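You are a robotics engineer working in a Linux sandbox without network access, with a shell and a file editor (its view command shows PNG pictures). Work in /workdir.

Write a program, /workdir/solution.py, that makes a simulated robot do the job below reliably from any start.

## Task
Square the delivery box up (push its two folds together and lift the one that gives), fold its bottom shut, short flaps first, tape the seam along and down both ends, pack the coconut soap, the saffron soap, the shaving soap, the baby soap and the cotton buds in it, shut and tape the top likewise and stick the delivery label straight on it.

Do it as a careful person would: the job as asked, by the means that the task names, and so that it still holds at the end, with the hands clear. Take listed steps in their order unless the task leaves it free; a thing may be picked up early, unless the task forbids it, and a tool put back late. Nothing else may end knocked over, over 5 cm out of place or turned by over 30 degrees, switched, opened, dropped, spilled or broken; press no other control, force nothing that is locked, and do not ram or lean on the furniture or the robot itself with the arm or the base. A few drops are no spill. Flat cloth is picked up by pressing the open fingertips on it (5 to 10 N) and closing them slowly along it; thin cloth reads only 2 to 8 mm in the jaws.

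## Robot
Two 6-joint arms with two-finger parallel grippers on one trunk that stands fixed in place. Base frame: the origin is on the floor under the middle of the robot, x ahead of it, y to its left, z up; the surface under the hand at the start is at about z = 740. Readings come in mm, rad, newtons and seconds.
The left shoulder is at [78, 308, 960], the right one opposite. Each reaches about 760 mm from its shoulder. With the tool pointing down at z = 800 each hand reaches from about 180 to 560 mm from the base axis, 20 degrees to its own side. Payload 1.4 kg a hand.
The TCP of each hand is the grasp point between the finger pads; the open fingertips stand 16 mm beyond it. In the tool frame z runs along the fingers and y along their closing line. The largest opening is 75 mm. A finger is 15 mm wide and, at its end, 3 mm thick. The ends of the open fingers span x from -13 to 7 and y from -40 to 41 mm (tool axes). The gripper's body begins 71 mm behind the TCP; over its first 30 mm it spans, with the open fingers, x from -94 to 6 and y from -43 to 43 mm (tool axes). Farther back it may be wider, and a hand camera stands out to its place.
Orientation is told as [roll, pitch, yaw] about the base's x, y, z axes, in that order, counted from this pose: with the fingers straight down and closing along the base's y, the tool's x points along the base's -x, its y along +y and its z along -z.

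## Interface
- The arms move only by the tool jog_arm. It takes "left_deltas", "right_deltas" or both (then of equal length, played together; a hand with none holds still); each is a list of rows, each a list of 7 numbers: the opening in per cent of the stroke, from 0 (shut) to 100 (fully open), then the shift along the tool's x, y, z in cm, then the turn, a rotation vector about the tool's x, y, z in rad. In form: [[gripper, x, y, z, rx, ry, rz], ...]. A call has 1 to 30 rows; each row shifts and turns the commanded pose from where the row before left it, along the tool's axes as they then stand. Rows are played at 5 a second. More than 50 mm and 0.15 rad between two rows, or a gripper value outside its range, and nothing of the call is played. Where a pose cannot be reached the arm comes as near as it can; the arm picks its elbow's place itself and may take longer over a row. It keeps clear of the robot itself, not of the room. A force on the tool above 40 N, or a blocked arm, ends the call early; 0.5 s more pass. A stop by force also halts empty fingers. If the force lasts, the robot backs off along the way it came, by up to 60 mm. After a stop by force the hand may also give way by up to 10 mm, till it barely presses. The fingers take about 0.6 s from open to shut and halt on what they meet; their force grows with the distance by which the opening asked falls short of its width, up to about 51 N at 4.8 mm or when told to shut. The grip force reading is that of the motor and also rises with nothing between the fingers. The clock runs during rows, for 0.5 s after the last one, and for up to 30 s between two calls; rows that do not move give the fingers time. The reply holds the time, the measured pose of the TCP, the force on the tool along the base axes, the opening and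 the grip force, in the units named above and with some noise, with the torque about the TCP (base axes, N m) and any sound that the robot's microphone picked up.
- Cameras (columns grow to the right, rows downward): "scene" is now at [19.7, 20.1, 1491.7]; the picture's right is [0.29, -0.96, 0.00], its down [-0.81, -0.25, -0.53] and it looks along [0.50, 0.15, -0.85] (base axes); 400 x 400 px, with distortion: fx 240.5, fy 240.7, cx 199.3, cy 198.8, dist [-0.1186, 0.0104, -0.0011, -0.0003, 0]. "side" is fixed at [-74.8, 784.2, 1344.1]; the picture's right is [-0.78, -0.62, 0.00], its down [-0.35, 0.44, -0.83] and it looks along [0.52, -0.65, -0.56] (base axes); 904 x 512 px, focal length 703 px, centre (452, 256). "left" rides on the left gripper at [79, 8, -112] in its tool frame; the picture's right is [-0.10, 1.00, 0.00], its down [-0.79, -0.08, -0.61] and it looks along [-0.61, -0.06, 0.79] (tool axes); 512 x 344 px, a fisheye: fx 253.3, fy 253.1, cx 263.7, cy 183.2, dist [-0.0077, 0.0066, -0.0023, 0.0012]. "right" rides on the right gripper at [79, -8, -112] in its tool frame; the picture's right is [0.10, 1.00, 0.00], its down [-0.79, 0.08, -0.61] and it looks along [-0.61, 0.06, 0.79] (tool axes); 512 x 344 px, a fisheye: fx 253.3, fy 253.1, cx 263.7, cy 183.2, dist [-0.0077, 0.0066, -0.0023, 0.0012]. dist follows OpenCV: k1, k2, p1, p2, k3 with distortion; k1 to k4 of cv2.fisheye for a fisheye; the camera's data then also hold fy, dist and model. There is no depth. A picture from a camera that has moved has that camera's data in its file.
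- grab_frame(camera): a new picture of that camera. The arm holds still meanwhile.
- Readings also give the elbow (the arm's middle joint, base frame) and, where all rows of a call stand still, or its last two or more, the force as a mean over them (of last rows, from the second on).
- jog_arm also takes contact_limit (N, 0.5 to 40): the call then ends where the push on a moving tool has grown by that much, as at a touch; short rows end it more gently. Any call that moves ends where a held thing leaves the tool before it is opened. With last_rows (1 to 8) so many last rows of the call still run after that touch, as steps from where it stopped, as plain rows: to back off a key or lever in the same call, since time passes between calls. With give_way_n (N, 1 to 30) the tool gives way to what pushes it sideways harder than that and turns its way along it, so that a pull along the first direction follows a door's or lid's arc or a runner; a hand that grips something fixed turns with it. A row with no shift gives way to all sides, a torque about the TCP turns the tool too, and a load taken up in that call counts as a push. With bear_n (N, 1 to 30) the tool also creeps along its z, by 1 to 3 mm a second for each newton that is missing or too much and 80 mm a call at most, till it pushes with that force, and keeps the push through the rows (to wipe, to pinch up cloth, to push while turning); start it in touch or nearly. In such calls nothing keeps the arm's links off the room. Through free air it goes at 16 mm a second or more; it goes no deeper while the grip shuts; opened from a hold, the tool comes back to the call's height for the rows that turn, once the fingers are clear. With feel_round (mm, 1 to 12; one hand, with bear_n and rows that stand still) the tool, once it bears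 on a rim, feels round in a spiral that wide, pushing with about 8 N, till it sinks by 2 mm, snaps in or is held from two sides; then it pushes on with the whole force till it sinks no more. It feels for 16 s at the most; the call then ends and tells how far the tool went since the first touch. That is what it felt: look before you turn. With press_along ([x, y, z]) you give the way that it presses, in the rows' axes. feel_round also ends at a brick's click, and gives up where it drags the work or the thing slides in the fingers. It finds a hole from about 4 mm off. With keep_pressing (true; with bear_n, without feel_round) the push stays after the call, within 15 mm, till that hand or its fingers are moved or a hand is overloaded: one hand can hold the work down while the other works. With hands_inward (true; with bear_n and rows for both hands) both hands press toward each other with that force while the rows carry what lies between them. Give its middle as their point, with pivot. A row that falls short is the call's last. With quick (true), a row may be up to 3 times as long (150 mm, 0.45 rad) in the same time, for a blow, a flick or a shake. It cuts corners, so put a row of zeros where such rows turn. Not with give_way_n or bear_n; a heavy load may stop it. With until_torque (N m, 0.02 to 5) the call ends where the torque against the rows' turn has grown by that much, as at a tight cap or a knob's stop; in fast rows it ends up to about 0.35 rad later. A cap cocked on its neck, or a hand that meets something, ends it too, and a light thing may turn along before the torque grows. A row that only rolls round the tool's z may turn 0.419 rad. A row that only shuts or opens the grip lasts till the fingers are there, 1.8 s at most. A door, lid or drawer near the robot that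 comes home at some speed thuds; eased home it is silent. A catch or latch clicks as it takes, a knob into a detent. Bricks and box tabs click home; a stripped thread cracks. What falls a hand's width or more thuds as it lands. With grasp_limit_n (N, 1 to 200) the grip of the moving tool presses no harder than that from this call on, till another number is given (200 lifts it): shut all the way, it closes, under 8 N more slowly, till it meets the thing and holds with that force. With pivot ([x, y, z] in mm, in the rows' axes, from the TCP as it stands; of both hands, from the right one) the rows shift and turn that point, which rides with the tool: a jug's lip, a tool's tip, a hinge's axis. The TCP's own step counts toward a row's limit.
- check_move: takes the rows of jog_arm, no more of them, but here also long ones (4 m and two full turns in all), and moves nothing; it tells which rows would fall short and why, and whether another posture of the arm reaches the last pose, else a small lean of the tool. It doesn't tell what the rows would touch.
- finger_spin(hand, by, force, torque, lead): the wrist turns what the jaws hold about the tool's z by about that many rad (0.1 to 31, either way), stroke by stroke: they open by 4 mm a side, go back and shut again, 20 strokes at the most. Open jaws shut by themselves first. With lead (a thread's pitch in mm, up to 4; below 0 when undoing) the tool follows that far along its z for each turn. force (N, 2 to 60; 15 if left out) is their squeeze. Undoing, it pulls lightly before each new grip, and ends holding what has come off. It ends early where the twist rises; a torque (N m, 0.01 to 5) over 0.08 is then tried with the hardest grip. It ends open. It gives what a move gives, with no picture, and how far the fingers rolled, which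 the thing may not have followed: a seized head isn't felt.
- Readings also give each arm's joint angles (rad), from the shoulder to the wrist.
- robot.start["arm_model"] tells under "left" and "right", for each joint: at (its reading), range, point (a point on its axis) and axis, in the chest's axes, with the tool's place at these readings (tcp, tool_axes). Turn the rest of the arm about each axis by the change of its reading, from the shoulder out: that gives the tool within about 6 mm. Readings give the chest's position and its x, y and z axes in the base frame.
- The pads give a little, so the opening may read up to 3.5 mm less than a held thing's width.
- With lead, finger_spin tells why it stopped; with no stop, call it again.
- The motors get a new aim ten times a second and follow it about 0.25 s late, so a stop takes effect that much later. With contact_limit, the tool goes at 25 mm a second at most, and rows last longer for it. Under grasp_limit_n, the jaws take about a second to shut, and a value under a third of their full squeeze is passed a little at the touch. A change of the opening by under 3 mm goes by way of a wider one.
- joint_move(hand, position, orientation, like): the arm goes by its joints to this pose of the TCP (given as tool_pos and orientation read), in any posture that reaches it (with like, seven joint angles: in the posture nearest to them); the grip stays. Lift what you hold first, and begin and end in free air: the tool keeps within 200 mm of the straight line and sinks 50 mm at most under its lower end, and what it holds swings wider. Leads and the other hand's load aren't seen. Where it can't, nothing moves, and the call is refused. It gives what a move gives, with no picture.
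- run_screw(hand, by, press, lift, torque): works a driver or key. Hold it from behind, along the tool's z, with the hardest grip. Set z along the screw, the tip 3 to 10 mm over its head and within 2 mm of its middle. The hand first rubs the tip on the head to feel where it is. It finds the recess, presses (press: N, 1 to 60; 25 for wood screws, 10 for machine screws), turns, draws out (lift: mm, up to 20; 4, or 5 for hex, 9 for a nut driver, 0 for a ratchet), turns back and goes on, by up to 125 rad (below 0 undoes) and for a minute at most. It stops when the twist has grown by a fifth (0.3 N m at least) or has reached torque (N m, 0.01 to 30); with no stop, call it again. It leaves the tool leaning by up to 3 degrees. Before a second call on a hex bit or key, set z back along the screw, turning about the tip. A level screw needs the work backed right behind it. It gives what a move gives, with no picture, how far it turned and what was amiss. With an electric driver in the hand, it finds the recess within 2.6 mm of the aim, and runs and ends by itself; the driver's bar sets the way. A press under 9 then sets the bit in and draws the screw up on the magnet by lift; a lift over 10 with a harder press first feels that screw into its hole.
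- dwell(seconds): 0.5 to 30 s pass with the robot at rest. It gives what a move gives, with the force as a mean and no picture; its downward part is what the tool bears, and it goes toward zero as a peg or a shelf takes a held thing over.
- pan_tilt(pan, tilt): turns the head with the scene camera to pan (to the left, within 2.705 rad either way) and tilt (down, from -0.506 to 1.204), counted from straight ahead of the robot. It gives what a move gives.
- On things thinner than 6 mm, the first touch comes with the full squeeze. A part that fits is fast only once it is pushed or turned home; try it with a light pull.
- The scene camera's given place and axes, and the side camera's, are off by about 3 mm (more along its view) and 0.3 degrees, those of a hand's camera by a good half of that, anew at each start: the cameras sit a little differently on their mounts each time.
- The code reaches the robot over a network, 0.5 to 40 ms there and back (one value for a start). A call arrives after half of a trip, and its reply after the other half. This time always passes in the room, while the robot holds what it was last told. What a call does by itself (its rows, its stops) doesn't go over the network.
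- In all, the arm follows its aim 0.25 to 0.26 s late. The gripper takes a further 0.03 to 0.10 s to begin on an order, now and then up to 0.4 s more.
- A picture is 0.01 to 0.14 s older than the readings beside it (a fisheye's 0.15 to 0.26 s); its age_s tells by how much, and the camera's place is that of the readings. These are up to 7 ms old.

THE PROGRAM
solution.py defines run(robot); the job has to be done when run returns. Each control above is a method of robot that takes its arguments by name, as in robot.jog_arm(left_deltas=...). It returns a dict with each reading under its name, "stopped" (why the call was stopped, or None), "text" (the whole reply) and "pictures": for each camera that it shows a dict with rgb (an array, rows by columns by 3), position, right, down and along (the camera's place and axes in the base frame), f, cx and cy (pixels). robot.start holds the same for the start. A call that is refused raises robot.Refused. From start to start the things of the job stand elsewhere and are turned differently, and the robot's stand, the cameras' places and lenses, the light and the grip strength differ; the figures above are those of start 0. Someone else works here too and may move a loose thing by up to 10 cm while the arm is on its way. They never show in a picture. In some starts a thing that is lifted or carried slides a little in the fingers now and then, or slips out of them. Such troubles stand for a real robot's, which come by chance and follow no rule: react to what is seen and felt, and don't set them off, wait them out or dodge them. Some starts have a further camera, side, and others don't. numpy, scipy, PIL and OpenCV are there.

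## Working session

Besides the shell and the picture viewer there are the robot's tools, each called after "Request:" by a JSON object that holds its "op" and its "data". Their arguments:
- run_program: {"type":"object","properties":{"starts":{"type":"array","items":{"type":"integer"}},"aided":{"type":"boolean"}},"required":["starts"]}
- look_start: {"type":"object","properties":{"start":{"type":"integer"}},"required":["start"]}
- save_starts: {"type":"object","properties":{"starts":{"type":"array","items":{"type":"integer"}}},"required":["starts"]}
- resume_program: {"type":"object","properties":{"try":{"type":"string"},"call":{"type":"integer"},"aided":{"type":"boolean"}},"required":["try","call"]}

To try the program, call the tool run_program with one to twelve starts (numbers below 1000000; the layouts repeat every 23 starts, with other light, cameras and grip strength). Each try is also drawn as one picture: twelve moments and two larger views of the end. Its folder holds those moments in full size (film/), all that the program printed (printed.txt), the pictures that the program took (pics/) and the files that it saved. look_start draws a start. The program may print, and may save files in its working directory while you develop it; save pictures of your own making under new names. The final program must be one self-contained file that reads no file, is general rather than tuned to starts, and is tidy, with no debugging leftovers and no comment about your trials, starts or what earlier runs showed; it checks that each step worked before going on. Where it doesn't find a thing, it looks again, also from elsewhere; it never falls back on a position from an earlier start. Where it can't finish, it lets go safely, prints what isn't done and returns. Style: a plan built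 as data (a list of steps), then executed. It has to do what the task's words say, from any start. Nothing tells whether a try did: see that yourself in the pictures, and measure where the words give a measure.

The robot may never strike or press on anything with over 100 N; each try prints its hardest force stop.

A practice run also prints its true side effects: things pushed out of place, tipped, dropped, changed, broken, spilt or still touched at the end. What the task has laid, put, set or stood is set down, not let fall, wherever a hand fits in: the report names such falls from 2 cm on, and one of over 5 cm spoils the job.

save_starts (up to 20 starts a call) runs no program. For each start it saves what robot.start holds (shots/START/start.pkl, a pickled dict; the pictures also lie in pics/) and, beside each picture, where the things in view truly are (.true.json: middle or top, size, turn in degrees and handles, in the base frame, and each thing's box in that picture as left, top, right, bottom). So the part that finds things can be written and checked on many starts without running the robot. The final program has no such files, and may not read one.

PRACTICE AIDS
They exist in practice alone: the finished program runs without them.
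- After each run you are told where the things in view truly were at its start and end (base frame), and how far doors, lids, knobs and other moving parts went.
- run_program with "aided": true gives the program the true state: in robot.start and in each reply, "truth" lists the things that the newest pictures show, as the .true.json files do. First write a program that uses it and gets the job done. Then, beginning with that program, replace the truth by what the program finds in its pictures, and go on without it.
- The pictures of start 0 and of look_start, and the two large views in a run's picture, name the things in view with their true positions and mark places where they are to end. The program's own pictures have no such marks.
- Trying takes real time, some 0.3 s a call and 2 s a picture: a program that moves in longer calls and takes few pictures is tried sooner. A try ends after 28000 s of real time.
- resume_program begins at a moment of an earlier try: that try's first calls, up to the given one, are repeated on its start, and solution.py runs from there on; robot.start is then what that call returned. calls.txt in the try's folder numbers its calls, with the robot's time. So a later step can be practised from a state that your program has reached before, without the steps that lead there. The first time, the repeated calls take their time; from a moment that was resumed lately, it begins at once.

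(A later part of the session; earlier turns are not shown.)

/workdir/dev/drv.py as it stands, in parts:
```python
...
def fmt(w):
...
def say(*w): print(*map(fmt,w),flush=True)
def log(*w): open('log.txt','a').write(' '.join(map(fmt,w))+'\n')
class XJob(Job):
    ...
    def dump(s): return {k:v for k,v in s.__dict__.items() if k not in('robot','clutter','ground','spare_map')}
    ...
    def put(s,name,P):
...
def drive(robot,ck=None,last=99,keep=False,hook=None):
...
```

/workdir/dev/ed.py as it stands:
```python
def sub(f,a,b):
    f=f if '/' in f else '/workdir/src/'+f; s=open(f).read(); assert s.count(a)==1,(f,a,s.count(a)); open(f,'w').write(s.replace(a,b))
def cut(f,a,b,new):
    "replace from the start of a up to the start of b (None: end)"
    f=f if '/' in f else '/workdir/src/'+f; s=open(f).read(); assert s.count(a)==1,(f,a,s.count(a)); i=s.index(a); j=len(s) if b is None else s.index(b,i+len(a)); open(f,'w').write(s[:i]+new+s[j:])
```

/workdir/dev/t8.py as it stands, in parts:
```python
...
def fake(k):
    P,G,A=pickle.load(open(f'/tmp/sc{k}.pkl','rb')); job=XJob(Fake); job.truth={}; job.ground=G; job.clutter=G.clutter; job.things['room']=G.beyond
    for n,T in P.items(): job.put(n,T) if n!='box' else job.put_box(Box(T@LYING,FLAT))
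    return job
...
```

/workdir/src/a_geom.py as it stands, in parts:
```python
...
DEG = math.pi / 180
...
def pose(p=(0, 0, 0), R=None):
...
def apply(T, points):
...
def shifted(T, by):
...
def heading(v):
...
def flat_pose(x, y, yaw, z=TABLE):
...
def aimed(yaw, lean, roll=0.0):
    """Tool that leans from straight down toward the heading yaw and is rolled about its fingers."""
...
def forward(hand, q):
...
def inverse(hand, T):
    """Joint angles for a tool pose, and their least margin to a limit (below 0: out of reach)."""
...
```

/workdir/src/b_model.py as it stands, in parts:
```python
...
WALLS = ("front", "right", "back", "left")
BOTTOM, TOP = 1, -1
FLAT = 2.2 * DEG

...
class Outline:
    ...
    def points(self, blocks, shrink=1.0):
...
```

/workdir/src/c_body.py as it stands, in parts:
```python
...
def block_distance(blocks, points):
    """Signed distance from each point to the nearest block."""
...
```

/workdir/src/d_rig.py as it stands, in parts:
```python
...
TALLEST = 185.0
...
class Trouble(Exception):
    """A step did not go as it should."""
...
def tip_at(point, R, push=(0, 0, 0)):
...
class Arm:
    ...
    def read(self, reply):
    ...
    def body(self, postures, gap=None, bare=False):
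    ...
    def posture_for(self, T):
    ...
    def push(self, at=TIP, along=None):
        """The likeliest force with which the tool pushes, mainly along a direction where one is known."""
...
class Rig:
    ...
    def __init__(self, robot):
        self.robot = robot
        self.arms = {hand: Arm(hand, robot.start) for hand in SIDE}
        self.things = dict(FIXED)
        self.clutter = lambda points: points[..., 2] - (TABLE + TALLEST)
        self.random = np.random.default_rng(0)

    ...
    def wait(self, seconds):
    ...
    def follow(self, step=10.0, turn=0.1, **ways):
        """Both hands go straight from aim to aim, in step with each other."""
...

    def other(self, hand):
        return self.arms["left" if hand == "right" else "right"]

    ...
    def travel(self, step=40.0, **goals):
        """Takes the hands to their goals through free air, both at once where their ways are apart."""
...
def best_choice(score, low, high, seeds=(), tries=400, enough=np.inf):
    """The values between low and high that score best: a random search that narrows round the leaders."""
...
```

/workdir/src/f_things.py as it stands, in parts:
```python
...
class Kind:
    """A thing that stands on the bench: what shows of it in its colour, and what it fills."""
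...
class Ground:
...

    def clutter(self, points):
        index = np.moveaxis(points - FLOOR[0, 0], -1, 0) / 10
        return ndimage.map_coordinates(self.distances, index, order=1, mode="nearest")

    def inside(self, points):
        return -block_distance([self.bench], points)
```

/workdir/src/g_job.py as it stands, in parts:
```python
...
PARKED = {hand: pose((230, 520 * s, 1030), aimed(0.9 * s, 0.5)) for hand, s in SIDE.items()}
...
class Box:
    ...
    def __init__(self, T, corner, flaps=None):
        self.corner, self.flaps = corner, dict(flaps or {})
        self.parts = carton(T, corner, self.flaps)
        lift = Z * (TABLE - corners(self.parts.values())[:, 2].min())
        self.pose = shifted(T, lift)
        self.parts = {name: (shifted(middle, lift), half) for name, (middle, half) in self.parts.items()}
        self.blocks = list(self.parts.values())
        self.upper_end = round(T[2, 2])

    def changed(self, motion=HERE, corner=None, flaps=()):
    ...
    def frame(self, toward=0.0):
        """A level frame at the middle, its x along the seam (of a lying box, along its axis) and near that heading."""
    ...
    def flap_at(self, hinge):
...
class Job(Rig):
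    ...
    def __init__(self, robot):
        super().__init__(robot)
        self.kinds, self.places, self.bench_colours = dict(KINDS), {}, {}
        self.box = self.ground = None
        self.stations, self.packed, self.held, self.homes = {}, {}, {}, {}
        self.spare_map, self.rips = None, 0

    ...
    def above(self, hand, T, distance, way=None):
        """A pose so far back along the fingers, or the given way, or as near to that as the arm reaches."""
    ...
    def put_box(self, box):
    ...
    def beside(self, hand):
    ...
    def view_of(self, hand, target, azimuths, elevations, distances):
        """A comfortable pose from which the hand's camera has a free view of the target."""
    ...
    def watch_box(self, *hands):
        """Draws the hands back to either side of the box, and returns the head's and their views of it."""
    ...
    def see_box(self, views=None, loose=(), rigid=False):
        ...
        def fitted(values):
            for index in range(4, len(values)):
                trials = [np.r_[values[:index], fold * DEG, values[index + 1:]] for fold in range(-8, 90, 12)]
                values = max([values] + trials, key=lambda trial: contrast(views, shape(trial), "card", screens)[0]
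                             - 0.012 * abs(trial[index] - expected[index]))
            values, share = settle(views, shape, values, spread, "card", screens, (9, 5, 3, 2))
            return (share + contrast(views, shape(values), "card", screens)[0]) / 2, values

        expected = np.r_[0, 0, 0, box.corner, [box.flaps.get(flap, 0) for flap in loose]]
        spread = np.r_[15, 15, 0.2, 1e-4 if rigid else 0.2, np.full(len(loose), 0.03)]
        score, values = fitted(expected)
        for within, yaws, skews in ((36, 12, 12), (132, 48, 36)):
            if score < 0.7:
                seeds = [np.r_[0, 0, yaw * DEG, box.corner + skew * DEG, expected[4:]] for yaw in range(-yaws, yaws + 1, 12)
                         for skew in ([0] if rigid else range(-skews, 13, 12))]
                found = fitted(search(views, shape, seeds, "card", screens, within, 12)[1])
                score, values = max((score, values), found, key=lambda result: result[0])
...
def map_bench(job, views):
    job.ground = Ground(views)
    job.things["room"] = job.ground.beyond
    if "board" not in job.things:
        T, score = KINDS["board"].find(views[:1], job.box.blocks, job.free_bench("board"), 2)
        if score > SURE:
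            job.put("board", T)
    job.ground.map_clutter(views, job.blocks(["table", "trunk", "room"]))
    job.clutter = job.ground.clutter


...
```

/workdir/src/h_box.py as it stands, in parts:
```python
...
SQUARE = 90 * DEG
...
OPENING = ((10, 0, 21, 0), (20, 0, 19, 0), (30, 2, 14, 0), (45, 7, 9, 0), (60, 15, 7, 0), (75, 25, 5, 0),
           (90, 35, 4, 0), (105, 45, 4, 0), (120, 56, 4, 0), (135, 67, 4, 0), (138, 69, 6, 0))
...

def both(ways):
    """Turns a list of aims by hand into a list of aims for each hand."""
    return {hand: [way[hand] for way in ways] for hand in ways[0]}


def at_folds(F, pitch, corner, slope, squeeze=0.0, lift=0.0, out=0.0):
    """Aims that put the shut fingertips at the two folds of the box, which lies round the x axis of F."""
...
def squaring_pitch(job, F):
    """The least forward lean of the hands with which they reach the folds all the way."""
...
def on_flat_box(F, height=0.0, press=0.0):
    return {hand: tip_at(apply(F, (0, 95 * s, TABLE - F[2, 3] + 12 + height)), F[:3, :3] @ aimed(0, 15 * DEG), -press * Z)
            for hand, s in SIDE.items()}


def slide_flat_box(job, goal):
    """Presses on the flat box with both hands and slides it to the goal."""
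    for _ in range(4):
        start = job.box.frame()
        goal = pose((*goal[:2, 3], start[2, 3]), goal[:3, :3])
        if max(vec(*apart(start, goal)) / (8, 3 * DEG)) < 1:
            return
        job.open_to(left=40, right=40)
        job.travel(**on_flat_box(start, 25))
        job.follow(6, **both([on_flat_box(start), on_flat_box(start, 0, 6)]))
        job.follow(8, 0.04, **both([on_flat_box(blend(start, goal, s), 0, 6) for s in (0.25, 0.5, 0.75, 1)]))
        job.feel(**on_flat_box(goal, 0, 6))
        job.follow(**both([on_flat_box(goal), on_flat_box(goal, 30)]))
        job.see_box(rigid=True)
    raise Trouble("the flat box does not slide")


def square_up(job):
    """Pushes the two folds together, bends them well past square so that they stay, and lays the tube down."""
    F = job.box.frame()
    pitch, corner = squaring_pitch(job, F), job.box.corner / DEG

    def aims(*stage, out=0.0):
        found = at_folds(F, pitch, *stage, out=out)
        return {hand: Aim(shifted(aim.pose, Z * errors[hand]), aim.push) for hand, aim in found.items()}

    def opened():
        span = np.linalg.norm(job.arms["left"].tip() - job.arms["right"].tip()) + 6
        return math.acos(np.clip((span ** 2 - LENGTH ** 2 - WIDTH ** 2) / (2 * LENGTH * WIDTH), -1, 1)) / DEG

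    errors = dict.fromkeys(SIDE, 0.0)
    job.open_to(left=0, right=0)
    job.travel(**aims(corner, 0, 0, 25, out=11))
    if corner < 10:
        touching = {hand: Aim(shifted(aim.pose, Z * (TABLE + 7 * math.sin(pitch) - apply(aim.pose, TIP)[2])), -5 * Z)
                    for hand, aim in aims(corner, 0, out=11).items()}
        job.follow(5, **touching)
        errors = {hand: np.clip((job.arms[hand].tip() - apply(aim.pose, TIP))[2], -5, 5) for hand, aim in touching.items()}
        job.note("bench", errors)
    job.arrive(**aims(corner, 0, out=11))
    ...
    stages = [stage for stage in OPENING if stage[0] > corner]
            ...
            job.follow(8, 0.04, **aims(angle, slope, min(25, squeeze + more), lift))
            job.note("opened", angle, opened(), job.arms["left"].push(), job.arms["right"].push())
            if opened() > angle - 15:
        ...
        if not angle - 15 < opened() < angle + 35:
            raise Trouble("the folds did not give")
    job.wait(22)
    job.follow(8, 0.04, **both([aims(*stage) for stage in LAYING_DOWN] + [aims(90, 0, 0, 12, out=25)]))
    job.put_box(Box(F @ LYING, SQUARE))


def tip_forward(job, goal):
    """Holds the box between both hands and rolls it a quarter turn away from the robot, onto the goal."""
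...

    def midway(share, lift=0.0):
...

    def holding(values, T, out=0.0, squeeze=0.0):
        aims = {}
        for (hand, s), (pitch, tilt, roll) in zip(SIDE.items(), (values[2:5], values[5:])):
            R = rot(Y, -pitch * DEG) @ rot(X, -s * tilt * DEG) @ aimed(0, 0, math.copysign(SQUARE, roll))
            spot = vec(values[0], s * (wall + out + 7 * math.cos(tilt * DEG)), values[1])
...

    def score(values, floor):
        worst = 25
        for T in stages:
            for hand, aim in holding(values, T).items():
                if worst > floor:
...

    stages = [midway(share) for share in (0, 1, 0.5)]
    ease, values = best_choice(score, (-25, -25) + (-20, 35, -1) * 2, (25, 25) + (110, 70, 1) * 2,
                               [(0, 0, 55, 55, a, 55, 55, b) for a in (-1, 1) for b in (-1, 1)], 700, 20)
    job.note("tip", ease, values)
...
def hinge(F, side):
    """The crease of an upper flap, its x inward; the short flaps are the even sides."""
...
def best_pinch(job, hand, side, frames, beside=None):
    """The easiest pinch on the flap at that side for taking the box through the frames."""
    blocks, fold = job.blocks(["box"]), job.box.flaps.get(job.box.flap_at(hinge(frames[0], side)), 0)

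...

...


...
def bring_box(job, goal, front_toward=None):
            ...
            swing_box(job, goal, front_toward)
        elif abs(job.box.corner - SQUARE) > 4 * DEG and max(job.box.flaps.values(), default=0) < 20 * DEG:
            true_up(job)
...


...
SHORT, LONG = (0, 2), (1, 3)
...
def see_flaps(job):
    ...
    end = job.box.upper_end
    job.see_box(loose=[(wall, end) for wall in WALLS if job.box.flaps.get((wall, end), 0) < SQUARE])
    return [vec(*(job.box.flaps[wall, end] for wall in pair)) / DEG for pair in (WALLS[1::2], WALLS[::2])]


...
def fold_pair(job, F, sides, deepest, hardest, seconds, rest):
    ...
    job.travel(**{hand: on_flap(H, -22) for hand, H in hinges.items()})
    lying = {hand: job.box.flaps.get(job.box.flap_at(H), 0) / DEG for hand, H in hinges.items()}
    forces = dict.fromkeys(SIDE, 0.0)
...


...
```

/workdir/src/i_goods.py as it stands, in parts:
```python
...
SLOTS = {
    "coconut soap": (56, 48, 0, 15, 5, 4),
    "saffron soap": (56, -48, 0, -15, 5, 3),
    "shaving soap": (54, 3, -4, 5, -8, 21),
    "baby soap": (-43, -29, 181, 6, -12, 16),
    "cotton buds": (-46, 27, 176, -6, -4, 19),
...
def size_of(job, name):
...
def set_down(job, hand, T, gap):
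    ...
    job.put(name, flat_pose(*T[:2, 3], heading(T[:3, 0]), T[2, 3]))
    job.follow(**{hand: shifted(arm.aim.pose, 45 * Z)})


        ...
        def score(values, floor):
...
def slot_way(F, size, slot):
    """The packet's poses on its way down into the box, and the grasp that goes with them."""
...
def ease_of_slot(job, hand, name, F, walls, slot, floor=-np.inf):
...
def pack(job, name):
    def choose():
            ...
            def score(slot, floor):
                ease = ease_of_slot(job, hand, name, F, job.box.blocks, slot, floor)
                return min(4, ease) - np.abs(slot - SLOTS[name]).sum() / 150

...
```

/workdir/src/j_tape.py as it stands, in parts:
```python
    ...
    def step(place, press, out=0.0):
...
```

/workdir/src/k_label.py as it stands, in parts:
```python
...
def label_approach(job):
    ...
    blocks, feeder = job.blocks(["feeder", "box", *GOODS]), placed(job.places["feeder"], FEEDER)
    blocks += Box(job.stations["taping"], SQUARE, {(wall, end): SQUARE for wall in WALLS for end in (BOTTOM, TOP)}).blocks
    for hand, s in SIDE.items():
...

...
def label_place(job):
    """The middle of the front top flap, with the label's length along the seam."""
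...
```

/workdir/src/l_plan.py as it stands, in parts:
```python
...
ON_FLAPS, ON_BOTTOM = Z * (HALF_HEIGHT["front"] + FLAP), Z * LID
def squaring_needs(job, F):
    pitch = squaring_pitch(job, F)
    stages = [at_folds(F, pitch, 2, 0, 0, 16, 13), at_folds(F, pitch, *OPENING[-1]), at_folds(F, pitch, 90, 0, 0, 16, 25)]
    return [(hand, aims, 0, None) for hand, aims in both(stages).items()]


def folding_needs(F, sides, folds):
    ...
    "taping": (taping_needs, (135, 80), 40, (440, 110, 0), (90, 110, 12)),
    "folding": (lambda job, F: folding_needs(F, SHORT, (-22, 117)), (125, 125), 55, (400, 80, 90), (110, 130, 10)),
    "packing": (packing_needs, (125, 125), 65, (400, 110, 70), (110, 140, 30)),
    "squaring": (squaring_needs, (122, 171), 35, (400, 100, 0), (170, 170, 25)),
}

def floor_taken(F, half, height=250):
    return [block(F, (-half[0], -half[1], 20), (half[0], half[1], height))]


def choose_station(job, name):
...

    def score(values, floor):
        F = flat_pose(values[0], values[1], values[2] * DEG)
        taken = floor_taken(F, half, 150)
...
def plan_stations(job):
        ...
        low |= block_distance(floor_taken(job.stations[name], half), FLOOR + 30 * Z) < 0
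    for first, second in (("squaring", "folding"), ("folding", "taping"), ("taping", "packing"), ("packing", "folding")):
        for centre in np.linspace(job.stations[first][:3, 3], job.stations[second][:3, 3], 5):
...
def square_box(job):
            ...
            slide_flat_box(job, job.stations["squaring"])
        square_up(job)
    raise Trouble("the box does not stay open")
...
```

```bash
cd /workdir; export OMP_NUM_THREADS=1 OPENBLAS_NUM_THREADS=1; PYTHONPATH=dev python3 - <<'E'
from ed import *
sub('d_rig.py','''        self.clutter = lambda points: points[..., 2] - (TABLE + TALLEST)
''','''        self.ground = None
''')
sub('d_rig.py','''    def other(self, hand):''','''    def clutter(self, points):
        """Distance to the things that are not the job's; till the bench is mapped, they may stand anywhere."""
        return self.ground.clutter(points) if self.ground else points[..., 2] - (TABLE + TALLEST)

    def other(self, hand):''')
sub('g_job.py','self.box = self.ground = None','self.box = None')
sub('g_job.py','    job.clutter = job.ground.clutter\n','')
sub('dev/t8.py',' job.clutter=G.clutter;','')
E
cat > dev/dry.py <<'E'
"""offline dry run of the plan with perfect physics and no vision: dry.py [layouts] [verbose]"""
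import sys,inspect; sys.path.insert(0,'/workdir/dev')
from t8 import *
import i_goods,j_tape,k_label,f_things
class Dry(XJob):
    def call(s,control,**kw):
        s.n+=1; fs=[]; f=sys._getframe()
        while f: fs.append(f.f_code.co_name); f=f.f_back
        s.t+=kw.get('seconds',0)+(0.5+0.2*max([len(v) for k,v in kw.items() if 'deltas' in k]) if control=='jog_arm' else 0)
        for h,a in s.arms.items():
            if h+'_deltas' in kw:
                r=np.array(kw[h+'_deltas']); assert np.linalg.norm(r[:,1:4],axis=1).max()<=5 and np.linalg.norm(r[:,4:],axis=1).max()<=.15 and 0<=r[0,0]<=100
                a.reading=forward(h,a.posture_for(a.aim.pose)[0]-a.zeros)
                g={'pinch':2.4,'lift_packet':31,'take_gun':21.8}
                if a.opening>0: a.gap=a.opening; a.stop=0
                else:
                    if 'grip' in fs: a.stop=max(g.get(n,0) for n in fs)
                    a.gap=getattr(a,'stop',0)
        if control=='jog_arm':
            (p,ra),(q,rb)=(a.body(inverse(h,a.command)[0],a.gap,True) for h,a in s.arms.items()); d=(cdist(p[0],q[0])-ra[:,None]-rb).min()
            if d<14: s.warn[('arms',fs[[i for i,n in enumerate(fs) if n not in('call','play','follow','feel','arrive','grip','travel','step')][0]])]=round(d)
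        if 'roll_along' in fs: s.rips+=0.5
        return dict(text='',stopped=None)
    def look(s,*c): s.pics+=len(c); return [None]*len(c)
    def see_box(s,views=None,loose=(),rigid=False): views or s.watch_box(); return 0
Kind.refine=lambda s,v,T,*a:(T,1.0)
for m in (i_goods,j_tape,k_label): m.see_hold=lambda job,h,v:job.held[h][1]
k_label.contrast=lambda *a:[1]
for k in eval(sys.argv[1]):
    job=fake(k); job.__class__=Dry; job.pics=0; job.warn={}; job.homes=dict(job.places); t=time.time(); out=[]
    Kind.find=lambda s,*a,**k:(job.homes['gun'] if s.colour=='red' else label_place(job),1.0)
    def note(*w):
        if len(sys.argv)>2 and w[0] in sys.argv[2].split(','): say('   ',*w)
    job.note=note; job.travel(**PARKED)
    for i,(name,step,*args) in list(enumerate(PLAN))[1:]:
        try: step(job,*args)
        except Exception as e:
            tb=traceback.extract_tb(e.__traceback__); print(k,f'FAILED step {i}: {e!r} '+' '.join(f'{f.name}:{f.lineno}' for f in tb[1:])); del job.note; pickle.dump({k:v for k,v in job.__dict__.items() if k!='robot'},open(f'/tmp/fail{k}.pkl','wb')); break
    else: print(k,'ok calls',job.n,'pics',job.pics,'t',round(job.t),'cpu',round(time.time()-t),job.warn)
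E
cat > dev/dryall.sh <<'E'
cd /workdir; export OMP_NUM_THREADS=1 OPENBLAS_NUM_THREADS=1
python3 dev/dry.py [5,2,6,16,7,9] $1 > /tmp/o1 2>&1 & python3 dev/dry.py [13,0,3,18,21,22] $1 > /tmp/o2 2>&1; wait; cat /tmp/o1 /tmp/o2 | cut -c1-250
E
chmod +x dev/dryall.sh; dev/dryall.sh
```

```text
5 FAILED step 3: Trouble('the flat box does not slide') square_box:112 slide_flat_box:61
2 FAILED step 3: Trouble('the flat box does not slide') square_box:112 slide_flat_box:61
6 FAILED step 3: Trouble('the flat box does not slide') square_box:112 slide_flat_box:61
16 FAILED step 3: Trouble('the right hand cannot reach its goal') square_box:112 slide_flat_box:55 travel:307
7 FAILED step 3: Trouble('the flat box does not slide') square_box:112 slide_flat_box:61
9 FAILED step 3: Trouble('the flat box does not slide') square_box:112 slide_flat_box:61
13 FAILED step 3: Trouble('the flat box does not slide') square_box:112 slide_flat_box:61
0 FAILED step 3: Trouble('the flat box does not slide') square_box:112 slide_flat_box:61
3 FAILED step 3: Trouble('the flat box does not slide') square_box:112 slide_flat_box:61
18 FAILED step 3: Trouble('the right hand cannot reach its goal') square_box:112 slide_flat_box:55 travel:307
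21 FAILED step 3: Trouble('the flat box does not slide') square_box:112 slide_flat_box:61
22 FAILED step 3: Trouble('the flat box does not slide') square_box:112 slide_flat_box:61
```

```bash
cd /workdir; PYTHONPATH=dev python3 - <<'E'
from ed import *
sub('h_box.py','''apply(F, (0, 95 * s, TABLE - F[2, 3] + 12 + height)), F[:3, :3] @ aimed(0, 15 * DEG), -press * Z)''','''apply(F, (-35, 95 * s, TABLE - F[2, 3] + 15 + height)), F[:3, :3] @ aimed(0, 30 * DEG), -press * Z)''')
sub('h_box.py','''        job.see_box(rigid=True)
    raise Trouble("the flat box does not slide")''','''        job.put_box(job.box.changed(goal @ inv(start)))
        job.see_box(rigid=True)
    raise Trouble("the flat box does not slide")''')
E
dev/dryall.sh
```

```text
5 FAILED step 3: Trouble('the folds did not give') square_box:113 square_up:97
2 FAILED step 3: Trouble('the folds did not give') square_box:113 square_up:97
6 FAILED step 3: Trouble('the folds did not give') square_box:113 square_up:97
16 FAILED step 3: Trouble('the folds did not give') square_box:113 square_up:97
7 FAILED step 3: Trouble('the folds did not give') square_box:113 square_up:97
9 FAILED step 3: Trouble('the folds did not give') square_box:113 square_up:97
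13 FAILED step 3: Trouble('the folds did not give') square_box:113 square_up:97
0 FAILED step 3: Trouble('the folds did not give') square_box:113 square_up:97
3 FAILED step 3: Trouble('the folds did not give') square_box:113 square_up:97
18 FAILED step 3: Trouble('the folds did not give') square_box:113 square_up:97
21 FAILED step 3: Trouble('the folds did not give') square_box:113 square_up:97
22 FAILED step 3: Trouble('the folds did not give') square_box:113 square_up:97
```

```bash
cd /workdir; ls runs/01[4567]*/; cat runs/015*/printed.txt | head -30 | cut -c1-200
```

```text
runs/014_start4/:
calls.txt
film
film.png
log.pkl
pics
printed.txt
solution.py

runs/015_start4/:
calls.txt
film
film.png
log.pkl
pics
printed.txt
solution.py

runs/016_start4/:
calls.txt
film
film.png
log.pkl
pics
printed.txt
solution.py

runs/017_start4/:
calls.txt
film
film.png
pics
printed.txt
solution.py
(2.2, 2.2, 9) [412.5 298.9 744.5] [416.  -37.  748.9] [-0.  -8.9 -1. ] [-0.7  8.2  0.2] [-1.  0. -0.] 2.0
(10, 10, 9) [412.7 298.5 744.8] [416.1 -37.5 762.8] [-0.  -8.9 -0.7] [-1.   7.4  1.8] [-1.  0. -0.] 2.0
(10, 10, 12) [412.  296.8 744.6] [414.8 -36.8 764.4] [ -0.  -11.5  -0.3] [-0.6 10.6  0.8] [-1.  0. -0.] 2.0
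(10, 10, 15) [411.9 295.7 744.8] [413.9 -36.1 765.3] [ -0.1 -14.3  -0. ] [-0.4 13.7  0.2] [-1.    0.01  0.  ] 2.0
(10, 10, 18) [411.5 295.  745. ] [413.7 -35.1 767.2] [ -0.1 -17.2   0.2] [-0.3 16.7 -0.8] [-1.    0.01 -0.  ] 2.2
(10, 10, 21) [411.6 293.5 745. ] [414.  -34.  768.4] [ -0.2 -19.9   0.6] [-0.3 19.8 -1.3] [-1.  0. -0.] 9.5
(45, 38, 7) [412.7 293.8 762.9] [411.  -35.9 820.2] [ 0.3 -8.9  1.8] [-0.1  8.7 -0.1] [-1.    0.02 -0.02] 11.6
(120, 64, 4) [409.8 214.9 905.2] [410.1  48.8 875.7] [ 0.6 -2.7  0.2] [ 0.2  3.1 -0.1] [-1.    0.02 -0.04] 124.6
(138, 69, 6) [413.9 197.5 924.9] [409.5  63.7 875.9] [-0.4 -6.9 -2.3] [0.5 7.4 0.2] [-1.    0.06 -0.01] 135.0
CK dia 015_start4 32
(115, 30, 1.5) [410.9 198.4 938.9] [420.1  61.9 837.6] [ 0.2 -0.2  0.1] [-0.2  6.2 -5.1] [-1.   -0.05 -0.  ] 125.4
(100, 5, 1) [411.9 190.9 943.1] [410.4  68.6 757. ] [ 0.3 -0.8 -1.6] [0.1 0.9 0. ] [-1.    0.03 -0.  ] 103.4
(90, 0, 0) [410.1 197.8 944.1] [410.7  61.1 741. ] [ 0.3  0.3 -0.1] [-0.  -1.   0.9] [-1.    0.03  0.  ] 94.7
40 box [407. 156. 843.] x [-0.01 -0.17 -0.99] z [-1.    0.03  0.  ] c 80.4 bb=0 lb=0 bt=0 lt=0 rt=-0
CK tube 015_start4 40
```

```bash
cd /workdir; PYTHONPATH=dev python3 - <<'E'
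from ed import *
cut('h_box.py','''    def opened():''','''    errors = dict.fromkeys''','''    def held_apart():
        """How much farther apart the fingertips are than they should be."""
        tips, wanted = zip(*((arm.tip(), apply(arm.aim.pose, TIP)) for arm in job.arms.values()))
        return math.dist(*tips) - math.dist(*wanted) + 0.5 * np.linalg.norm(job.arms["left"].aim.push)

''')
cut('h_box.py','''            job.note("opened"''','''            raise Trouble("the folds did not give")''','''            job.note("opened", angle, held_apart(), job.arms["left"].push(), job.arms["right"].push())
            if held_apart() < 9:
                break
        if not -20 < held_apart() < 14:
''')
E
dev/dryall.sh
```

```text
5 FAILED step 3: Trouble('the folds did not give') square_box:113 square_up:98
2 FAILED step 3: Trouble('the folds did not give') square_box:113 square_up:98
6 FAILED step 3: Trouble('the folds did not give') square_box:113 square_up:98
16 FAILED step 3: Trouble('the folds did not give') square_box:113 square_up:98
7 FAILED step 3: Trouble('the folds did not give') square_box:113 square_up:98
9 FAILED step 3: Trouble('the folds did not give') square_box:113 square_up:98
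13 FAILED step 3: Trouble('the folds did not give') square_box:113 square_up:98
0 FAILED step 3: Trouble('the folds did not give') square_box:113 square_up:98
3 FAILED step 3: Trouble('the folds did not give') square_box:113 square_up:98
18 FAILED step 3: Trouble('the folds did not give') square_box:113 square_up:98
21 FAILED step 3: Trouble('the folds did not give') square_box:113 square_up:98
22 FAILED step 3: Trouble('the folds did not give') square_box:113 square_up:98
```

```bash
cd /workdir; PYTHONPATH=dev python3 - <<'E'
from ed import *
sub('h_box.py','+ 0.5 * np.linalg.norm(job.arms["left"].aim.push)','+ 0.3 * np.linalg.norm(job.arms["left"].aim.push)')
sub('dev/dry.py','a.reading=forward(h,a.posture_for(a.aim.pose)[0]-a.zeros)','a.reading=forward(h,(a.posture_for(a.aim.pose)[0]-a.zeros+UNREAD_FLEX*inverse(h,a.command)[0])/(1+UNREAD_FLEX))')
E
dev/dryall.sh
```

```text
5 FAILED step 5: KeyError(('front', 1)) fold_short_flaps:127 see_flaps:253 <genexpr>:253
2 FAILED step 5: KeyError(('front', 1)) fold_short_flaps:127 see_flaps:253 <genexpr>:253
6 FAILED step 5: KeyError(('front', 1)) fold_short_flaps:127 see_flaps:253 <genexpr>:253
16 FAILED step 5: KeyError(('front', 1)) fold_short_flaps:127 see_flaps:253 <genexpr>:253
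7 FAILED step 5: KeyError(('front', 1)) fold_short_flaps:127 see_flaps:253 <genexpr>:253
9 FAILED step 5: KeyError(('front', 1)) fold_short_flaps:127 see_flaps:253 <genexpr>:253
13 FAILED step 5: KeyError(('front', 1)) fold_short_flaps:127 see_flaps:253 <genexpr>:253
0 FAILED step 5: KeyError(('front', 1)) fold_short_flaps:127 see_flaps:253 <genexpr>:253
3 FAILED step 5: KeyError(('front', 1)) fold_short_flaps:127 see_flaps:253 <genexpr>:253
18 FAILED step 5: KeyError(('front', 1)) fold_short_flaps:127 see_flaps:253 <genexpr>:253
21 FAILED step 4: Trouble('the left hand cannot reach its goal') turn_up:120 tip_forward:140 travel:307
22 FAILED step 5: KeyError(('front', 1)) fold_short_flaps:127 see_flaps:253 <genexpr>:253
```

```bash
cd /workdir; PYTHONPATH=dev python3 - <<'E'
from ed import *
sub('g_job.py','self.corner, self.flaps = corner, dict(flaps or {})','self.corner, self.flaps = corner, flaps or dict.fromkeys(FLAPS, 0.0)')
sub('b_model.py','FLAT = 2.2 * DEG','FLAPS = [(wall, end) for wall in WALLS for end in (BOTTOM, TOP)]\nFLAT = 2.2 * DEG')
sub('k_label.py','{(wall, end): SQUARE for wall in WALLS for end in (BOTTOM, TOP)}','dict.fromkeys(FLAPS, SQUARE)')
import re
for f in ('g_job.py','h_box.py'):
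    s=open('src/'+f).read()
    s=s.replace('flaps.get(flap, 0)','flaps[flap]').replace('flaps.get(job.box.flap_at(hinge(frames[0], side)), 0)','flaps[job.box.flap_at(hinge(frames[0], side))]').replace('flaps.get((wall, end), 0)','flaps[wall, end]').replace('flaps.get(job.box.flap_at(H), 0)','flaps[job.box.flap_at(H)]').replace('flaps.values(), default=0','flaps.values()')
    open('src/'+f,'w').write(s)
sub('h_box.py','''        for T in stages:
            for hand, aim in holding(values, T).items():''','''        for T, out in stages:
            for hand, aim in holding(values, T, out).items():''')
sub('h_box.py','stages = [midway(share) for share in (0, 1, 0.5)]','stages = [(midway(0, 8), 20), (midway(1, 8), 20), (midway(0), 0), (midway(1), 0), (midway(0.5, 12), 0)]')
E
grep -n "flaps.get" src/*.py; dev/dryall.sh
```

```text
5 FAILED step 13: Trouble('the saffron soap cannot be held so that it goes into the box') pack:222 reach_for:53 choose_or_fetch:219
2 FAILED step 4: Trouble('the hands have no room to turn the box') turn_up:120 tip_forward:138
6 FAILED step 14: Trouble('the shaving soap cannot be held so that it goes into the box') pack:222 reach_for:53 choose_or_fetch:219
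16 FAILED step 14: Trouble('the shaving soap cannot be held so that it goes into the box') pack:222 reach_for:53 choose_or_fetch:219
7 FAILED step 14: Trouble('the shaving soap cannot be held so that it goes into the box') pack:222 reach_for:53 choose_or_fetch:219
9 FAILED step 4: Trouble('the hands have no room to turn the box') turn_up:120 tip_forward:138
13 FAILED step 14: Trouble('the shaving soap cannot be held so that it goes into the box') pack:222 reach_for:53 choose_or_fetch:219
0 FAILED step 14: Trouble('the shaving soap cannot be held so that it goes into the box') pack:222 reach_for:53 choose_or_fetch:219
3 FAILED step 14: Trouble('the shaving soap cannot be held so that it goes into the box') pack:222 reach_for:53 choose_or_fetch:219
18 FAILED step 10: Trouble('the right hand cannot reach [635. -87. 824.]') put_gun_back:66 set_down:82 follow:186 order:104
21 FAILED step 4: Trouble('the hands have no room to turn the box') turn_up:120 tip_forward:138
22 FAILED step 10: Trouble('the right hand cannot reach [ 693. -130.  829.]') put_gun_back:66 set_down:82 follow:186 order:104
```

```bash
cd /workdir; export OMP_NUM_THREADS=1 OPENBLAS_NUM_THREADS=1; python3 dev/dry.py [0] slot,tip,swing,helper,move | cut -c1-150; python3 dev/dry.py [2,9,21] tip
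```

```text
    move shaving soap left 10 [1.0 0.00 0.00 0.00] 7.3 <442 399 -85>
    tip 8.6 [20 25 71 60 -0.23 56 50 -0.78]
    swing (28 28 -39 -120 -7 -38 -12 28) left
    helper 66 [-1.4 36 41]
    helper 50 [-65 -5.6 43]
    helper 32 [15 43 25]
    tip 20 [-7.4 23 74 55 -0.78 51 51 -0.96]
    tip 20 [-21 11 71 54 -0.47 62 52 -0.90]
    swing (10 29 28 18 29 15 -26 -100) left
    slot left 3.5 8.0 [56 -2.0 0.03 -1.4 2.5 0.00]
    slot right 2.9 -128 [29 25 80 -9.7 13 0.00]
    slot left 1.8 8.0 [-30 -42 181 12 -9.6 11]
    slot right 2.6 -232 [1.5 18 67 -6.5 22 0.97]
    slot left -3.4 8.0 [-31 36 91 0.74 5.9 0.23]
    slot right -3.5 -189 [-43 38 92 0.84 8.0 1.7]
    move shaving soap left 10 [-1.0 0.00 0.00 0.00] 7.9 <442 401 124>
    slot left -3.4 8.0 [-31 36 91 0.74 5.9 0.23]
    slot right -3.5 -181 [-43 38 92 0.84 8.0 1.7]
    move shaving soap left 10 [-1.0 0.00 0.00 0.00] 7.8 <438 428 145>
    slot left -3.4 8.0 [-31 36 91 0.74 5.9 0.23]
    slot right -3.5 -211 [-43 38 92 0.84 8.0 1.7]
    move shaving soap left 10 [-1.0 0.00 0.00 0.00] 7.8 <453 415 -83>
0 FAILED step 14: Trouble('the shaving soap cannot be held so that it goes into the box') pack:222 reach_for:53 choose_or_fetch:219
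    tip -1.0 [12 9.4 60 35 -0.92 42 70 -0.15]
2 FAILED step 4: Trouble('the hands have no room to turn the box') turn_up:120 tip_forward:138
    tip -5.4 [25 25 61 37 -0.17 61 65 0.82]
9 FAILED step 4: Trouble('the hands have no room to turn the box') turn_up:120 tip_forward:138
    tip -9.4 [-20 7.6 66 52 -0.49 51 35 0.54]
21 FAILED step 4: Trouble('the hands have no room to turn the box') turn_up:120 tip_forward:138
```

```bash
cd /workdir; export OMP_NUM_THREADS=1 OPENBLAS_NUM_THREADS=1; cat >> dev/drv.py <<'E'
def why(job,hand,poses,blocks,gap=None,beside=None,floor=0,touched=()):
    a=job.arms[hand]; out=[]
    for T in poses:
        q,m=a.posture_for(T.pose if isinstance(T,Aim) else T); c,r=a.body(q,gap); c=c[0]
        jm=np.minimum(q-JOINT_LOW,JOINT_HIGH-q); o=[(100*m,'q%d'%(jm.argmin()+1) if jm.min()<=m+1e-2 else 'reach')]
        ids={id(b):n for n,B in job.things.items() for b in B}
        ds=[(block_distance([b],c)-r,ids.get(id(b),'?')) for b in blocks]+[(job.clutter(c)-r,'clutter')]
        if touched: ds.append((np.where(np.arange(len(r))<2*len(FINGER_BALLS),99,block_distance(touched,c)+10-r),'touched'))
        if beside is not None: ds.append(((cdist(c,beside[0].reshape(-1,3))-beside[1]).min(1)-10-r,'arm'))
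        o+=[(d.min(),f'{n}/{d.argmin()}') for d,n in ds]; out.append('%.0f:%s'%min(o))
    return hand[0]+' '+' '.join(out)
def explain(job,mod):
    "after each best_choice in mod, tell what limits the best"
    def bc(score,*a,**k):
        r=best_choice(score,*a,**k); e=job.ease; o=[]
        job.ease=lambda *a,**k:(o.append(why(job,*a,**k)),e(*a,**k))[1]; score(r[1],-np.inf); del job.ease
        if r[0]<3: log('      why',r[0],r[1],' | '.join(o))
        return r
    mod.best_choice=bc
E
PYTHONPATH=dev python3 - <<'E'
from ed import *
sub('dev/dry.py',"    job.note=note;","    if len(sys.argv)>3: explain(job,sys.modules[sys.argv[3]])\n    job.note=note;")
sub('i_goods.py','return min(4, ease) - np.abs(slot - SLOTS[name]).sum() / 150','return min(4, ease, 5 * ease) - np.abs(slot - SLOTS[name]).sum() / 12')
E
python3 dev/dry.py [2,9,21] x h_box;  python3 dev/dry.py [0] slot i_goods | grep -v "right\| r " | head -20
```

```text
      why -1.0 [12 9.4 60 35 -0.92 42 70 -0.15] l 11:q4 | r 1:feeder/61 | l 14:q4 | r 0:feeder/61 | l 1:q4 | r 1:feeder/60 | l 10:touched/61 | r 10:feeder/61 | l 10:touched/61 | r 20:feeder/61
2 FAILED step 4: Trouble('the hands have no room to turn the box') turn_up:120 tip_forward:138
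      why -5.4 [25 25 61 37 -0.17 61 65 0.82] l 7:q4 | r -2:feeder/41 | l 18:clutter/77 | r 25:q6 | l -1:q4 | r -2:feeder/38 | l 20:touched/61 | r 10:q6 | l 20:touched/61 | r 28:q6
9 FAILED step 4: Trouble('the hands have no room to turn the box') turn_up:120 tip_forward:138
      why -9.4 [-20 7.6 66 52 -0.49 51 35 0.54] l 17:saffron soap/44 | r -7:feeder/37 | l 9:q4 | r -5:q4 | l 17:table/18 | r -7:feeder/41 | l 18:q4 | r -0:q4 | l 56:touched/61 | r -2:q6
21 FAILED step 4: Trouble('the hands have no room to turn the box') turn_up:120 tip_forward:138
      why 1.6 [57 31 0.72 6.4 5.0 2.3] l 5:box/34 5:box/34 30:box/33
    slot left 1.6 8.0 [57 31 0.72 6.4 5.0 2.3]
    slot left 4.0 8.0 [56 -48 0.00 -15 5.0 3.0]
      why -26 [-37 -32 192 6.3 -12 14] l 2:saffron soap/30 5:box/41 10:box/18
    slot left -26 8.0 [-37 -32 192 6.3 -12 14]
      why -26 [-37 -32 192 6.3 -12 14] l 2:saffron soap/30 5:box/41 10:box/18
    slot left -26 8.0 [-37 -32 192 6.3 -12 14]
      why -26 [-37 -32 192 6.3 -12 14] l 2:saffron soap/30 5:box/41 10:box/18
    slot left -26 7.9 [-37 -32 192 6.3 -12 14]
0 FAILED step 14: Trouble('the shaving soap cannot be held so that it goes into the box') pack:222 reach_for:53 choose_or_fetch:219
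```

```bash
cd /workdir; export OMP_NUM_THREADS=1 OPENBLAS_NUM_THREADS=1; cat >> dev/t8.py <<'E'
def load(f):
    job=XJob(Fake); job.__dict__.update(pickle.load(open(glob.glob(f)[0],'rb'))); job.truth={}; return job
E
cat > /tmp/a.py <<'E'
import sys; sys.path.insert(0,'/workdir/dev')
from t8 import *
job=load('/tmp/fail0.pkl'); job.packed={}
F=job.box.frame(heading(job.stations['packing'][:3,0])); print(fmt(F),fmt(job.stations['packing']))
for name,slot in SLOTS.items():
    way,grasp=slot_way(F,size_of(job,name),slot)
    print(name,ease_of_slot(job,'left',name,F,job.box.blocks,slot),why(job,'left',[T@grasp for T in way],job.box.blocks+[p for o in job.packed for p in job.things[o]],size_of(job,name)[1]+8))
    T=way[-1]; job.put(name,flat_pose(*T[:2,3],heading(T[:3,0]),T[2,3])); job.packed[name]=T
E
python3 /tmp/a.py
```

```text
<391 110 70> <391 110 70>
coconut soap -10.58104651100146 l -18:q4 4:q4 16:q4 7:box/37 -11:box/77
saffron soap 4.745093190290422 l 49:q4 23:box/0 23:box/0 7:box/15 5:box/15
shaving soap -35.36824129573968 l 4:q4 24:q4 12:box/44 16:box/44 -35:box/77
baby soap 0.7162189830428289 l 38:q4 35:box/24 17:box/18 7:box/37 1:box/77
cotton buds -24.60192689330582 l 12:q4 30:box/37 18:box/42 6:box/15 -25:box/77
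```

```bash
cd /workdir; export OMP_NUM_THREADS=1 OPENBLAS_NUM_THREADS=1; cat > /tmp/a.py <<'E'
import sys; sys.path.insert(0,'/workdir/dev')
from t8 import *
sv=pickle.load(open('/tmp/sv0.pkl','rb')); print(type(sv),[type(x) for x in sv]); P,G,A=pickle.load(open('/tmp/sc0.pkl','rb')); print(type(A))
E
python3 /tmp/a.py; cat dev/t1.py | head -30; ls shots | head -30 | tr '\n' ' '
```

```text
<class 'tuple'> [<class 'list'>, <class 'numpy.ndarray'>, <class 'dict'>]
<class 'dict'>
import sys,time; sys.path.insert(0,'/workdir/dev')
from sv import *
from e_sight import *
LYING=pose((0,0,6.3),np.column_stack([-Y,Z,-X]))
flat=lambda v:list(carton(flat_pose(*v)@LYING,FLAT).values())
class R: pass
out={}
for k in KS:
    t=time.time(); S=survey(k); V=[]; bench={}
    for e in S:
        R.arms=e['arms']; Arm.camera_seat=np.eye(4); v=Sight(e['pic'],R,e['cam'],bench.get(e['cam'])); bench[e['cam']]=v.bench; V.append(v)
    t1=time.time()
    sc,b=search(V[:1],flat,[np.r_[p,a*DEG] for p in patches(V[:1],'card',10,200,2,True) for a in range(-42,43,6)],'card',within=42)
    b,sh=settle(V[:1],flat,b,vec(30,30,.3),'card'); l=LAY[k]['box']; t2=time.time()
    print(k,'box',round(sc,2),round(sh,2),(b-(l[0],l[1],(l[2]+90)*DEG))/(1,1,DEG))
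    for h in SIDE:
        a=R.arms[h]; W=[v for v in V if v.camera==h]; sh=calibrate(a,W,flat(b)); B=pose(arm_base(h)); D=inv(B)@a.stand@B
        print('  ',h,round(sh,2),a.zeros/DEG,D[:3,3],rotvec(D)/DEG,a.camera_seat[:3,3],rotvec(a.camera_seat)/DEG)
    print('   time',round(t1-t,1),round(t2-t1,1),round(time.time()-t2,1))
    for v in V: v.likenesses={}
    pickle.dump((V,b,R.arms),open(f'/tmp/sv{k}.pkl','wb'))
0 1 10 11 12 13 14 15 16 17 18 19 2 20 21 22 23 24 25 3 4 5 6 7 8 9 
```

```bash
cd /workdir; export OMP_NUM_THREADS=1 OPENBLAS_NUM_THREADS=1; PYTHONPATH=dev python3 - <<'E'
from ed import *
sub('i_goods.py','job.follow(**{hand: shifted(arm.aim.pose, 45 * Z)})','job.follow(**{hand: job.above(hand, arm.aim.pose, 45, Z)})')
cut('h_box.py','''    def holding(values, T, out=0.0, squeeze=0.0):''','''    def score(values, floor):
        worst = 25''','''    def holding(values, T, out=0.0, squeeze=0.0):
        return at_walls(values, T, wall + out, squeeze)

''')
sub('h_box.py','''def tip_forward(job, goal):''','''def at_walls(values, T, half_width, squeeze=0.0):
    """Aims for the open fingertips on a box's sides; values are the spot (x, z) and each hand's pitch, tilt and roll."""
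    aims = {}
    for (hand, s), (pitch, tilt, roll) in zip(SIDE.items(), (values[2:5], values[5:])):
        R = rot(Y, -pitch * DEG) @ rot(X, -s * tilt * DEG) @ aimed(0, 0, math.copysign(SQUARE, roll))
        spot = vec(values[0], s * (half_width + 7 * math.cos(tilt * DEG)), values[1])
        aims[hand] = tip_at(apply(T, spot), T[:3, :3] @ R, -s * squeeze * T[:3, 1])
    return aims


def tip_forward(job, goal):''')
sub('h_box.py','[(0, 0, 55, 55, a, 55, 55, b) for a in (-1, 1) for b in (-1, 1)], 700, 20)','[USUAL_HOLD] + [(0, 0, 55, 55, a, 55, 55, b) for a in (-1, 1) for b in (-1, 1)], 700, 20)')
sub('h_box.py','''

def both(ways):''','''USUAL_HOLD = (0, 20, 71, 55, -1, 55, 52, -1)


def both(ways):''')
sub('h_box.py','def square_up(job):','def square_up(job, goal):')
sub('h_box.py','''    job.wait(22)
''','''    job.wait(20)
    job.follow(8, 0.04, **aims(*OPENING[-1][:3], 12))
    F = flat_pose(*goal[:2, 3], heading(goal[:3, 0]), F[2, 3])
    pitch = squaring_pitch(job, F)
    job.follow(8, 0.04, **aims(*OPENING[-1][:3], 12))
''')
sub('l_plan.py','''    stages = [at_folds(F, pitch, 2, 0, 0, 16, 13), at_folds(F, pitch, *OPENING[-1]), at_folds(F, pitch, 90, 0, 0, 16, 25)]
    return [(hand, aims, 0, None) for hand, aims in both(stages).items()]
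''','''    stages = [at_folds(F, pitch, 2, 0, 0, 16, 13), at_folds(F, pitch, *OPENING[-1])]
    return [(hand, aims, 0, None) for hand, aims in both(stages).items()]


def laying_needs(job, F):
    T = shifted(F, Z * (WIDTH / 2 + 10))
    stages = [at_walls(USUAL_HOLD, T, END + out) for out in (0, 20)]
    return [(hand, aims, STROKE, None) for hand, aims in both(stages).items()]


def standing_needs(job, F):
    stages = [at_walls(USUAL_HOLD, shifted(F, ON_FLAPS) @ pose(R=rot(Z, -SQUARE) @ rot(Y, SQUARE)), END + 20)]
    return [(hand, aims, STROKE, None) for hand, aims in both(stages).items()] + folding_needs(F, SHORT, (-22, 117))
''')
sub('l_plan.py','''(lambda job, F: folding_needs(F, SHORT, (-22, 117)), (125''','''(standing_needs, (125''')
sub('l_plan.py','''    "squaring": (squaring''','''    "laying": (laying_needs, (125, 110), 45, (400, 100, 0), (130, 150, 15)),
    "squaring": (squaring''')
sub('l_plan.py','''(("squaring", "folding"), ("folding", "taping"), ("taping", "packing"), ("packing", "folding")):''','''zip(ROUND, ROUND[1:]):''')
sub('l_plan.py','''

def floor_taken''','''ROUND = ("squaring", "laying", "folding", "taping", "packing", "folding")


def floor_taken''')
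sub('l_plan.py','square_up(job)','square_up(job, job.stations["laying"])')
E
dev/dryall.sh
cat > solution.py <<'E'
import sys; sys.path.insert(0,'/workdir/dev')
from drv import *
def run(robot):
    job=drive(robot,keep=True,last=0)
    R=job.arms['right']; T=pose((330,-120,950),aimed(0,0,-57*DEG)); job.travel(right=T); V=[]
    for az in (123,60,170):
        try:
            job.travel(left=job.view_of('left',T[:3,3]+130*Z,(az-8,az+8),(-12,12),(270,330))); V+=job.look('left')
        except Trouble as e: print(e)
    pickle.dump((V,R),open('wrist.pkl','wb'))
E
```

```text
5 FAILED step 14: Trouble('the shaving soap cannot be held so that it goes into the box') pack:222 reach_for:53 choose_or_fetch:219
2 FAILED step 14: Trouble('the shaving soap cannot be held so that it goes into the box') pack:222 reach_for:53 choose_or_fetch:219
6 FAILED step 14: Trouble('the shaving soap cannot be held so that it goes into the box') pack:222 reach_for:53 choose_or_fetch:219
16 FAILED step 14: Trouble('the shaving soap cannot be held so that it goes into the box') pack:222 reach_for:53 choose_or_fetch:219
7 FAILED step 2: Trouble('the cotton buds cannot be moved to a free place') make_room:112 move_packet:146 reach_for:53 choose:143
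9 FAILED step 9: Trouble('the left hand cannot reach [ 198.  266. 1134.]') tape_near_end:176 travel:317 follow:186 order:104
13 FAILED step 14: Trouble('the shaving soap cannot be held so that it goes into the box') pack:222 reach_for:53 choose_or_fetch:219
0 FAILED step 14: Trouble('the shaving soap cannot be held so that it goes into the box') pack:222 reach_for:53 choose_or_fetch:219
3 FAILED step 14: Trouble('the shaving soap cannot be held so that it goes into the box') pack:222 reach_for:53 choose_or_fetch:219
18 FAILED step 14: Trouble('the shaving soap cannot be held so that it goes into the box') pack:222 reach_for:53 choose_or_fetch:219
21 FAILED step 14: Trouble('the shaving soap cannot be held so that it goes into the box') pack:222 reach_for:53 choose_or_fetch:219
22 FAILED step 14: Trouble('the shaving soap cannot be held so that it goes into the box') pack:222 reach_for:53 choose_or_fetch:219
```

Request:
{"op": "run_program", "data": {"starts": [0], "aided": true}}

```text
start 0: the program ran to its end; ended at 137 s after 68 calls; force stops 0; side effects: none; picture: runs/059_start0/film.png
truly, at the start (base frame, mm): delivery box middle [358.0, 175.0, 742.0], turned -89.0 degrees; coconut soap middle [277.0, 392.0, 766.0], turned -56.0 degrees; delivery box inside top [313.0, 174.0, 813.0], turned -89.0 degrees; saffron soap middle [357.0, 453.0, 766.0], turned -81.0 degrees; shaving soap middle [365.0, 361.0, 760.0], turned 25.0 degrees; baby soap middle [513.0, 462.0, 764.0], turned 101.0 degrees; cotton buds middle [598.0, 399.0, 762.0], turned 103.0 degrees; delivery label middle [360.0, -126.0, 815.0], turned -88.0 degrees; delivery box back bottom flap middle [273.0, 34.0, 751.0], turned to 0.0 degrees (shut 90.0, open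 0.0); delivery box back wall middle [359.0, 35.0, 751.0], turned to 178.0 degrees (shut 90.0, open 0.0); display hook middle [352.0, 542.0, 751.0], turned -87.0 degrees; delivery box front bottom flap middle [271.0, 174.0, 742.0], turned to 0.0 degrees (shut 90.0, open 0.0); label feeder middle [398.0, -125.0, 777.0], turned -88.0 degrees; delivery box back top flap middle [446.0, 36.0, 751.0], turned to 0.0 degrees (shut 90.0, open 0.0); red price ticket middle [465.0, 535.0, 755.0], turned -87.0 degrees; delivery box left bottom flap middle [275.0, 204.0, 748.0], turned to 0.0 degrees (shut 90.0, open 0.0)
truly, at the end (base frame, mm): delivery box middle [358.0, 175.0, 742.0], turned -89.0 degrees; coconut soap middle [277.0, 392.0, 766.0], turned -56.0 degrees; delivery box inside top [313.0, 174.0, 813.0], turned -89.0 degrees; saffron soap middle [357.0, 453.0, 766.0], turned -81.0 degrees; shaving soap middle [365.0, 361.0, 760.0], turned 25.0 degrees; baby soap middle [513.0, 462.0, 764.0], turned 101.0 degrees; cotton buds middle [598.0, 399.0, 762.0], turned 103.0 degrees; delivery label middle [360.0, -126.0, 815.0], turned -88.0 degrees; label feeder middle [398.0, -125.0, 777.0], turned -88.0 degrees; delivery box right bottom flap middle [277.0, 4.0, 744.0], turned to -0.0 degrees (shut 90.0, open 0.0); delivery box back wall middle [359.0, 35.0, 751.0], turned to 178.0 degrees (shut 90.0, open 0.0); delivery box back bottom flap middle [273.0, 34.0, 751.0], turned to 0.0 degrees (shut 90.0, open 0.0); delivery box back top flap middle [446.0, 36.0, 751.0], turned to 0.0 degrees (shut 90.0, open 0.0); red tape gun middle [604.0, -87.0, 769.0], turned -77.0 degrees; pink face cloth middle [381.0, -421.0, 760.0], its own corners [[315.0, -353.0, 748.0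], [306.0, -480.0, 744.0], [458.0, -497.0, 745.0], [459.0, -319.0, 743.0]], 33% lying open; delivery box front bottom flap middle [271.0, 174.0, 742.0], turned to 0.0 degrees (shut 90.0, open 0.0)
truly, parts that move: delivery box back bottom flap turns from 90 (shut) to 0 (open) degrees: 0 at the start, 0 to 0 on the way, 0 at the end; delivery box back wall turns from 90 (shut) to 0 (open) degrees: 178 at the start, 178 to 178 on the way, 178 at the end; delivery box front bottom flap turns from 90 (shut) to 0 (open) degrees: 0 at the start, 0 to 0 on the way, 0 at the end; delivery box back top flap turns from 90 (shut) to 0 (open) degrees: 0 at the start, 0 to 0 on the way, 0 at the end; delivery box left bottom flap turns from 90 (shut) to 0 (open) degrees: 0 at the start, 0 to 0 on the way, 0 at the end; delivery box left wall turns from 90 (shut) to 0 (open) degrees: 2 at the start, 2 to 2 on the way, 2 at the end; delivery box left top flap turns from 90 (shut) to 0 (open) degrees: 0 at the start, 0 to 0 on the way, 0 at the end; delivery box front top flap turns from 90 (shut) to 0 (open) degrees: 0 at the start, 0 to 0 on the way, 0 at the end
done 57 102
```

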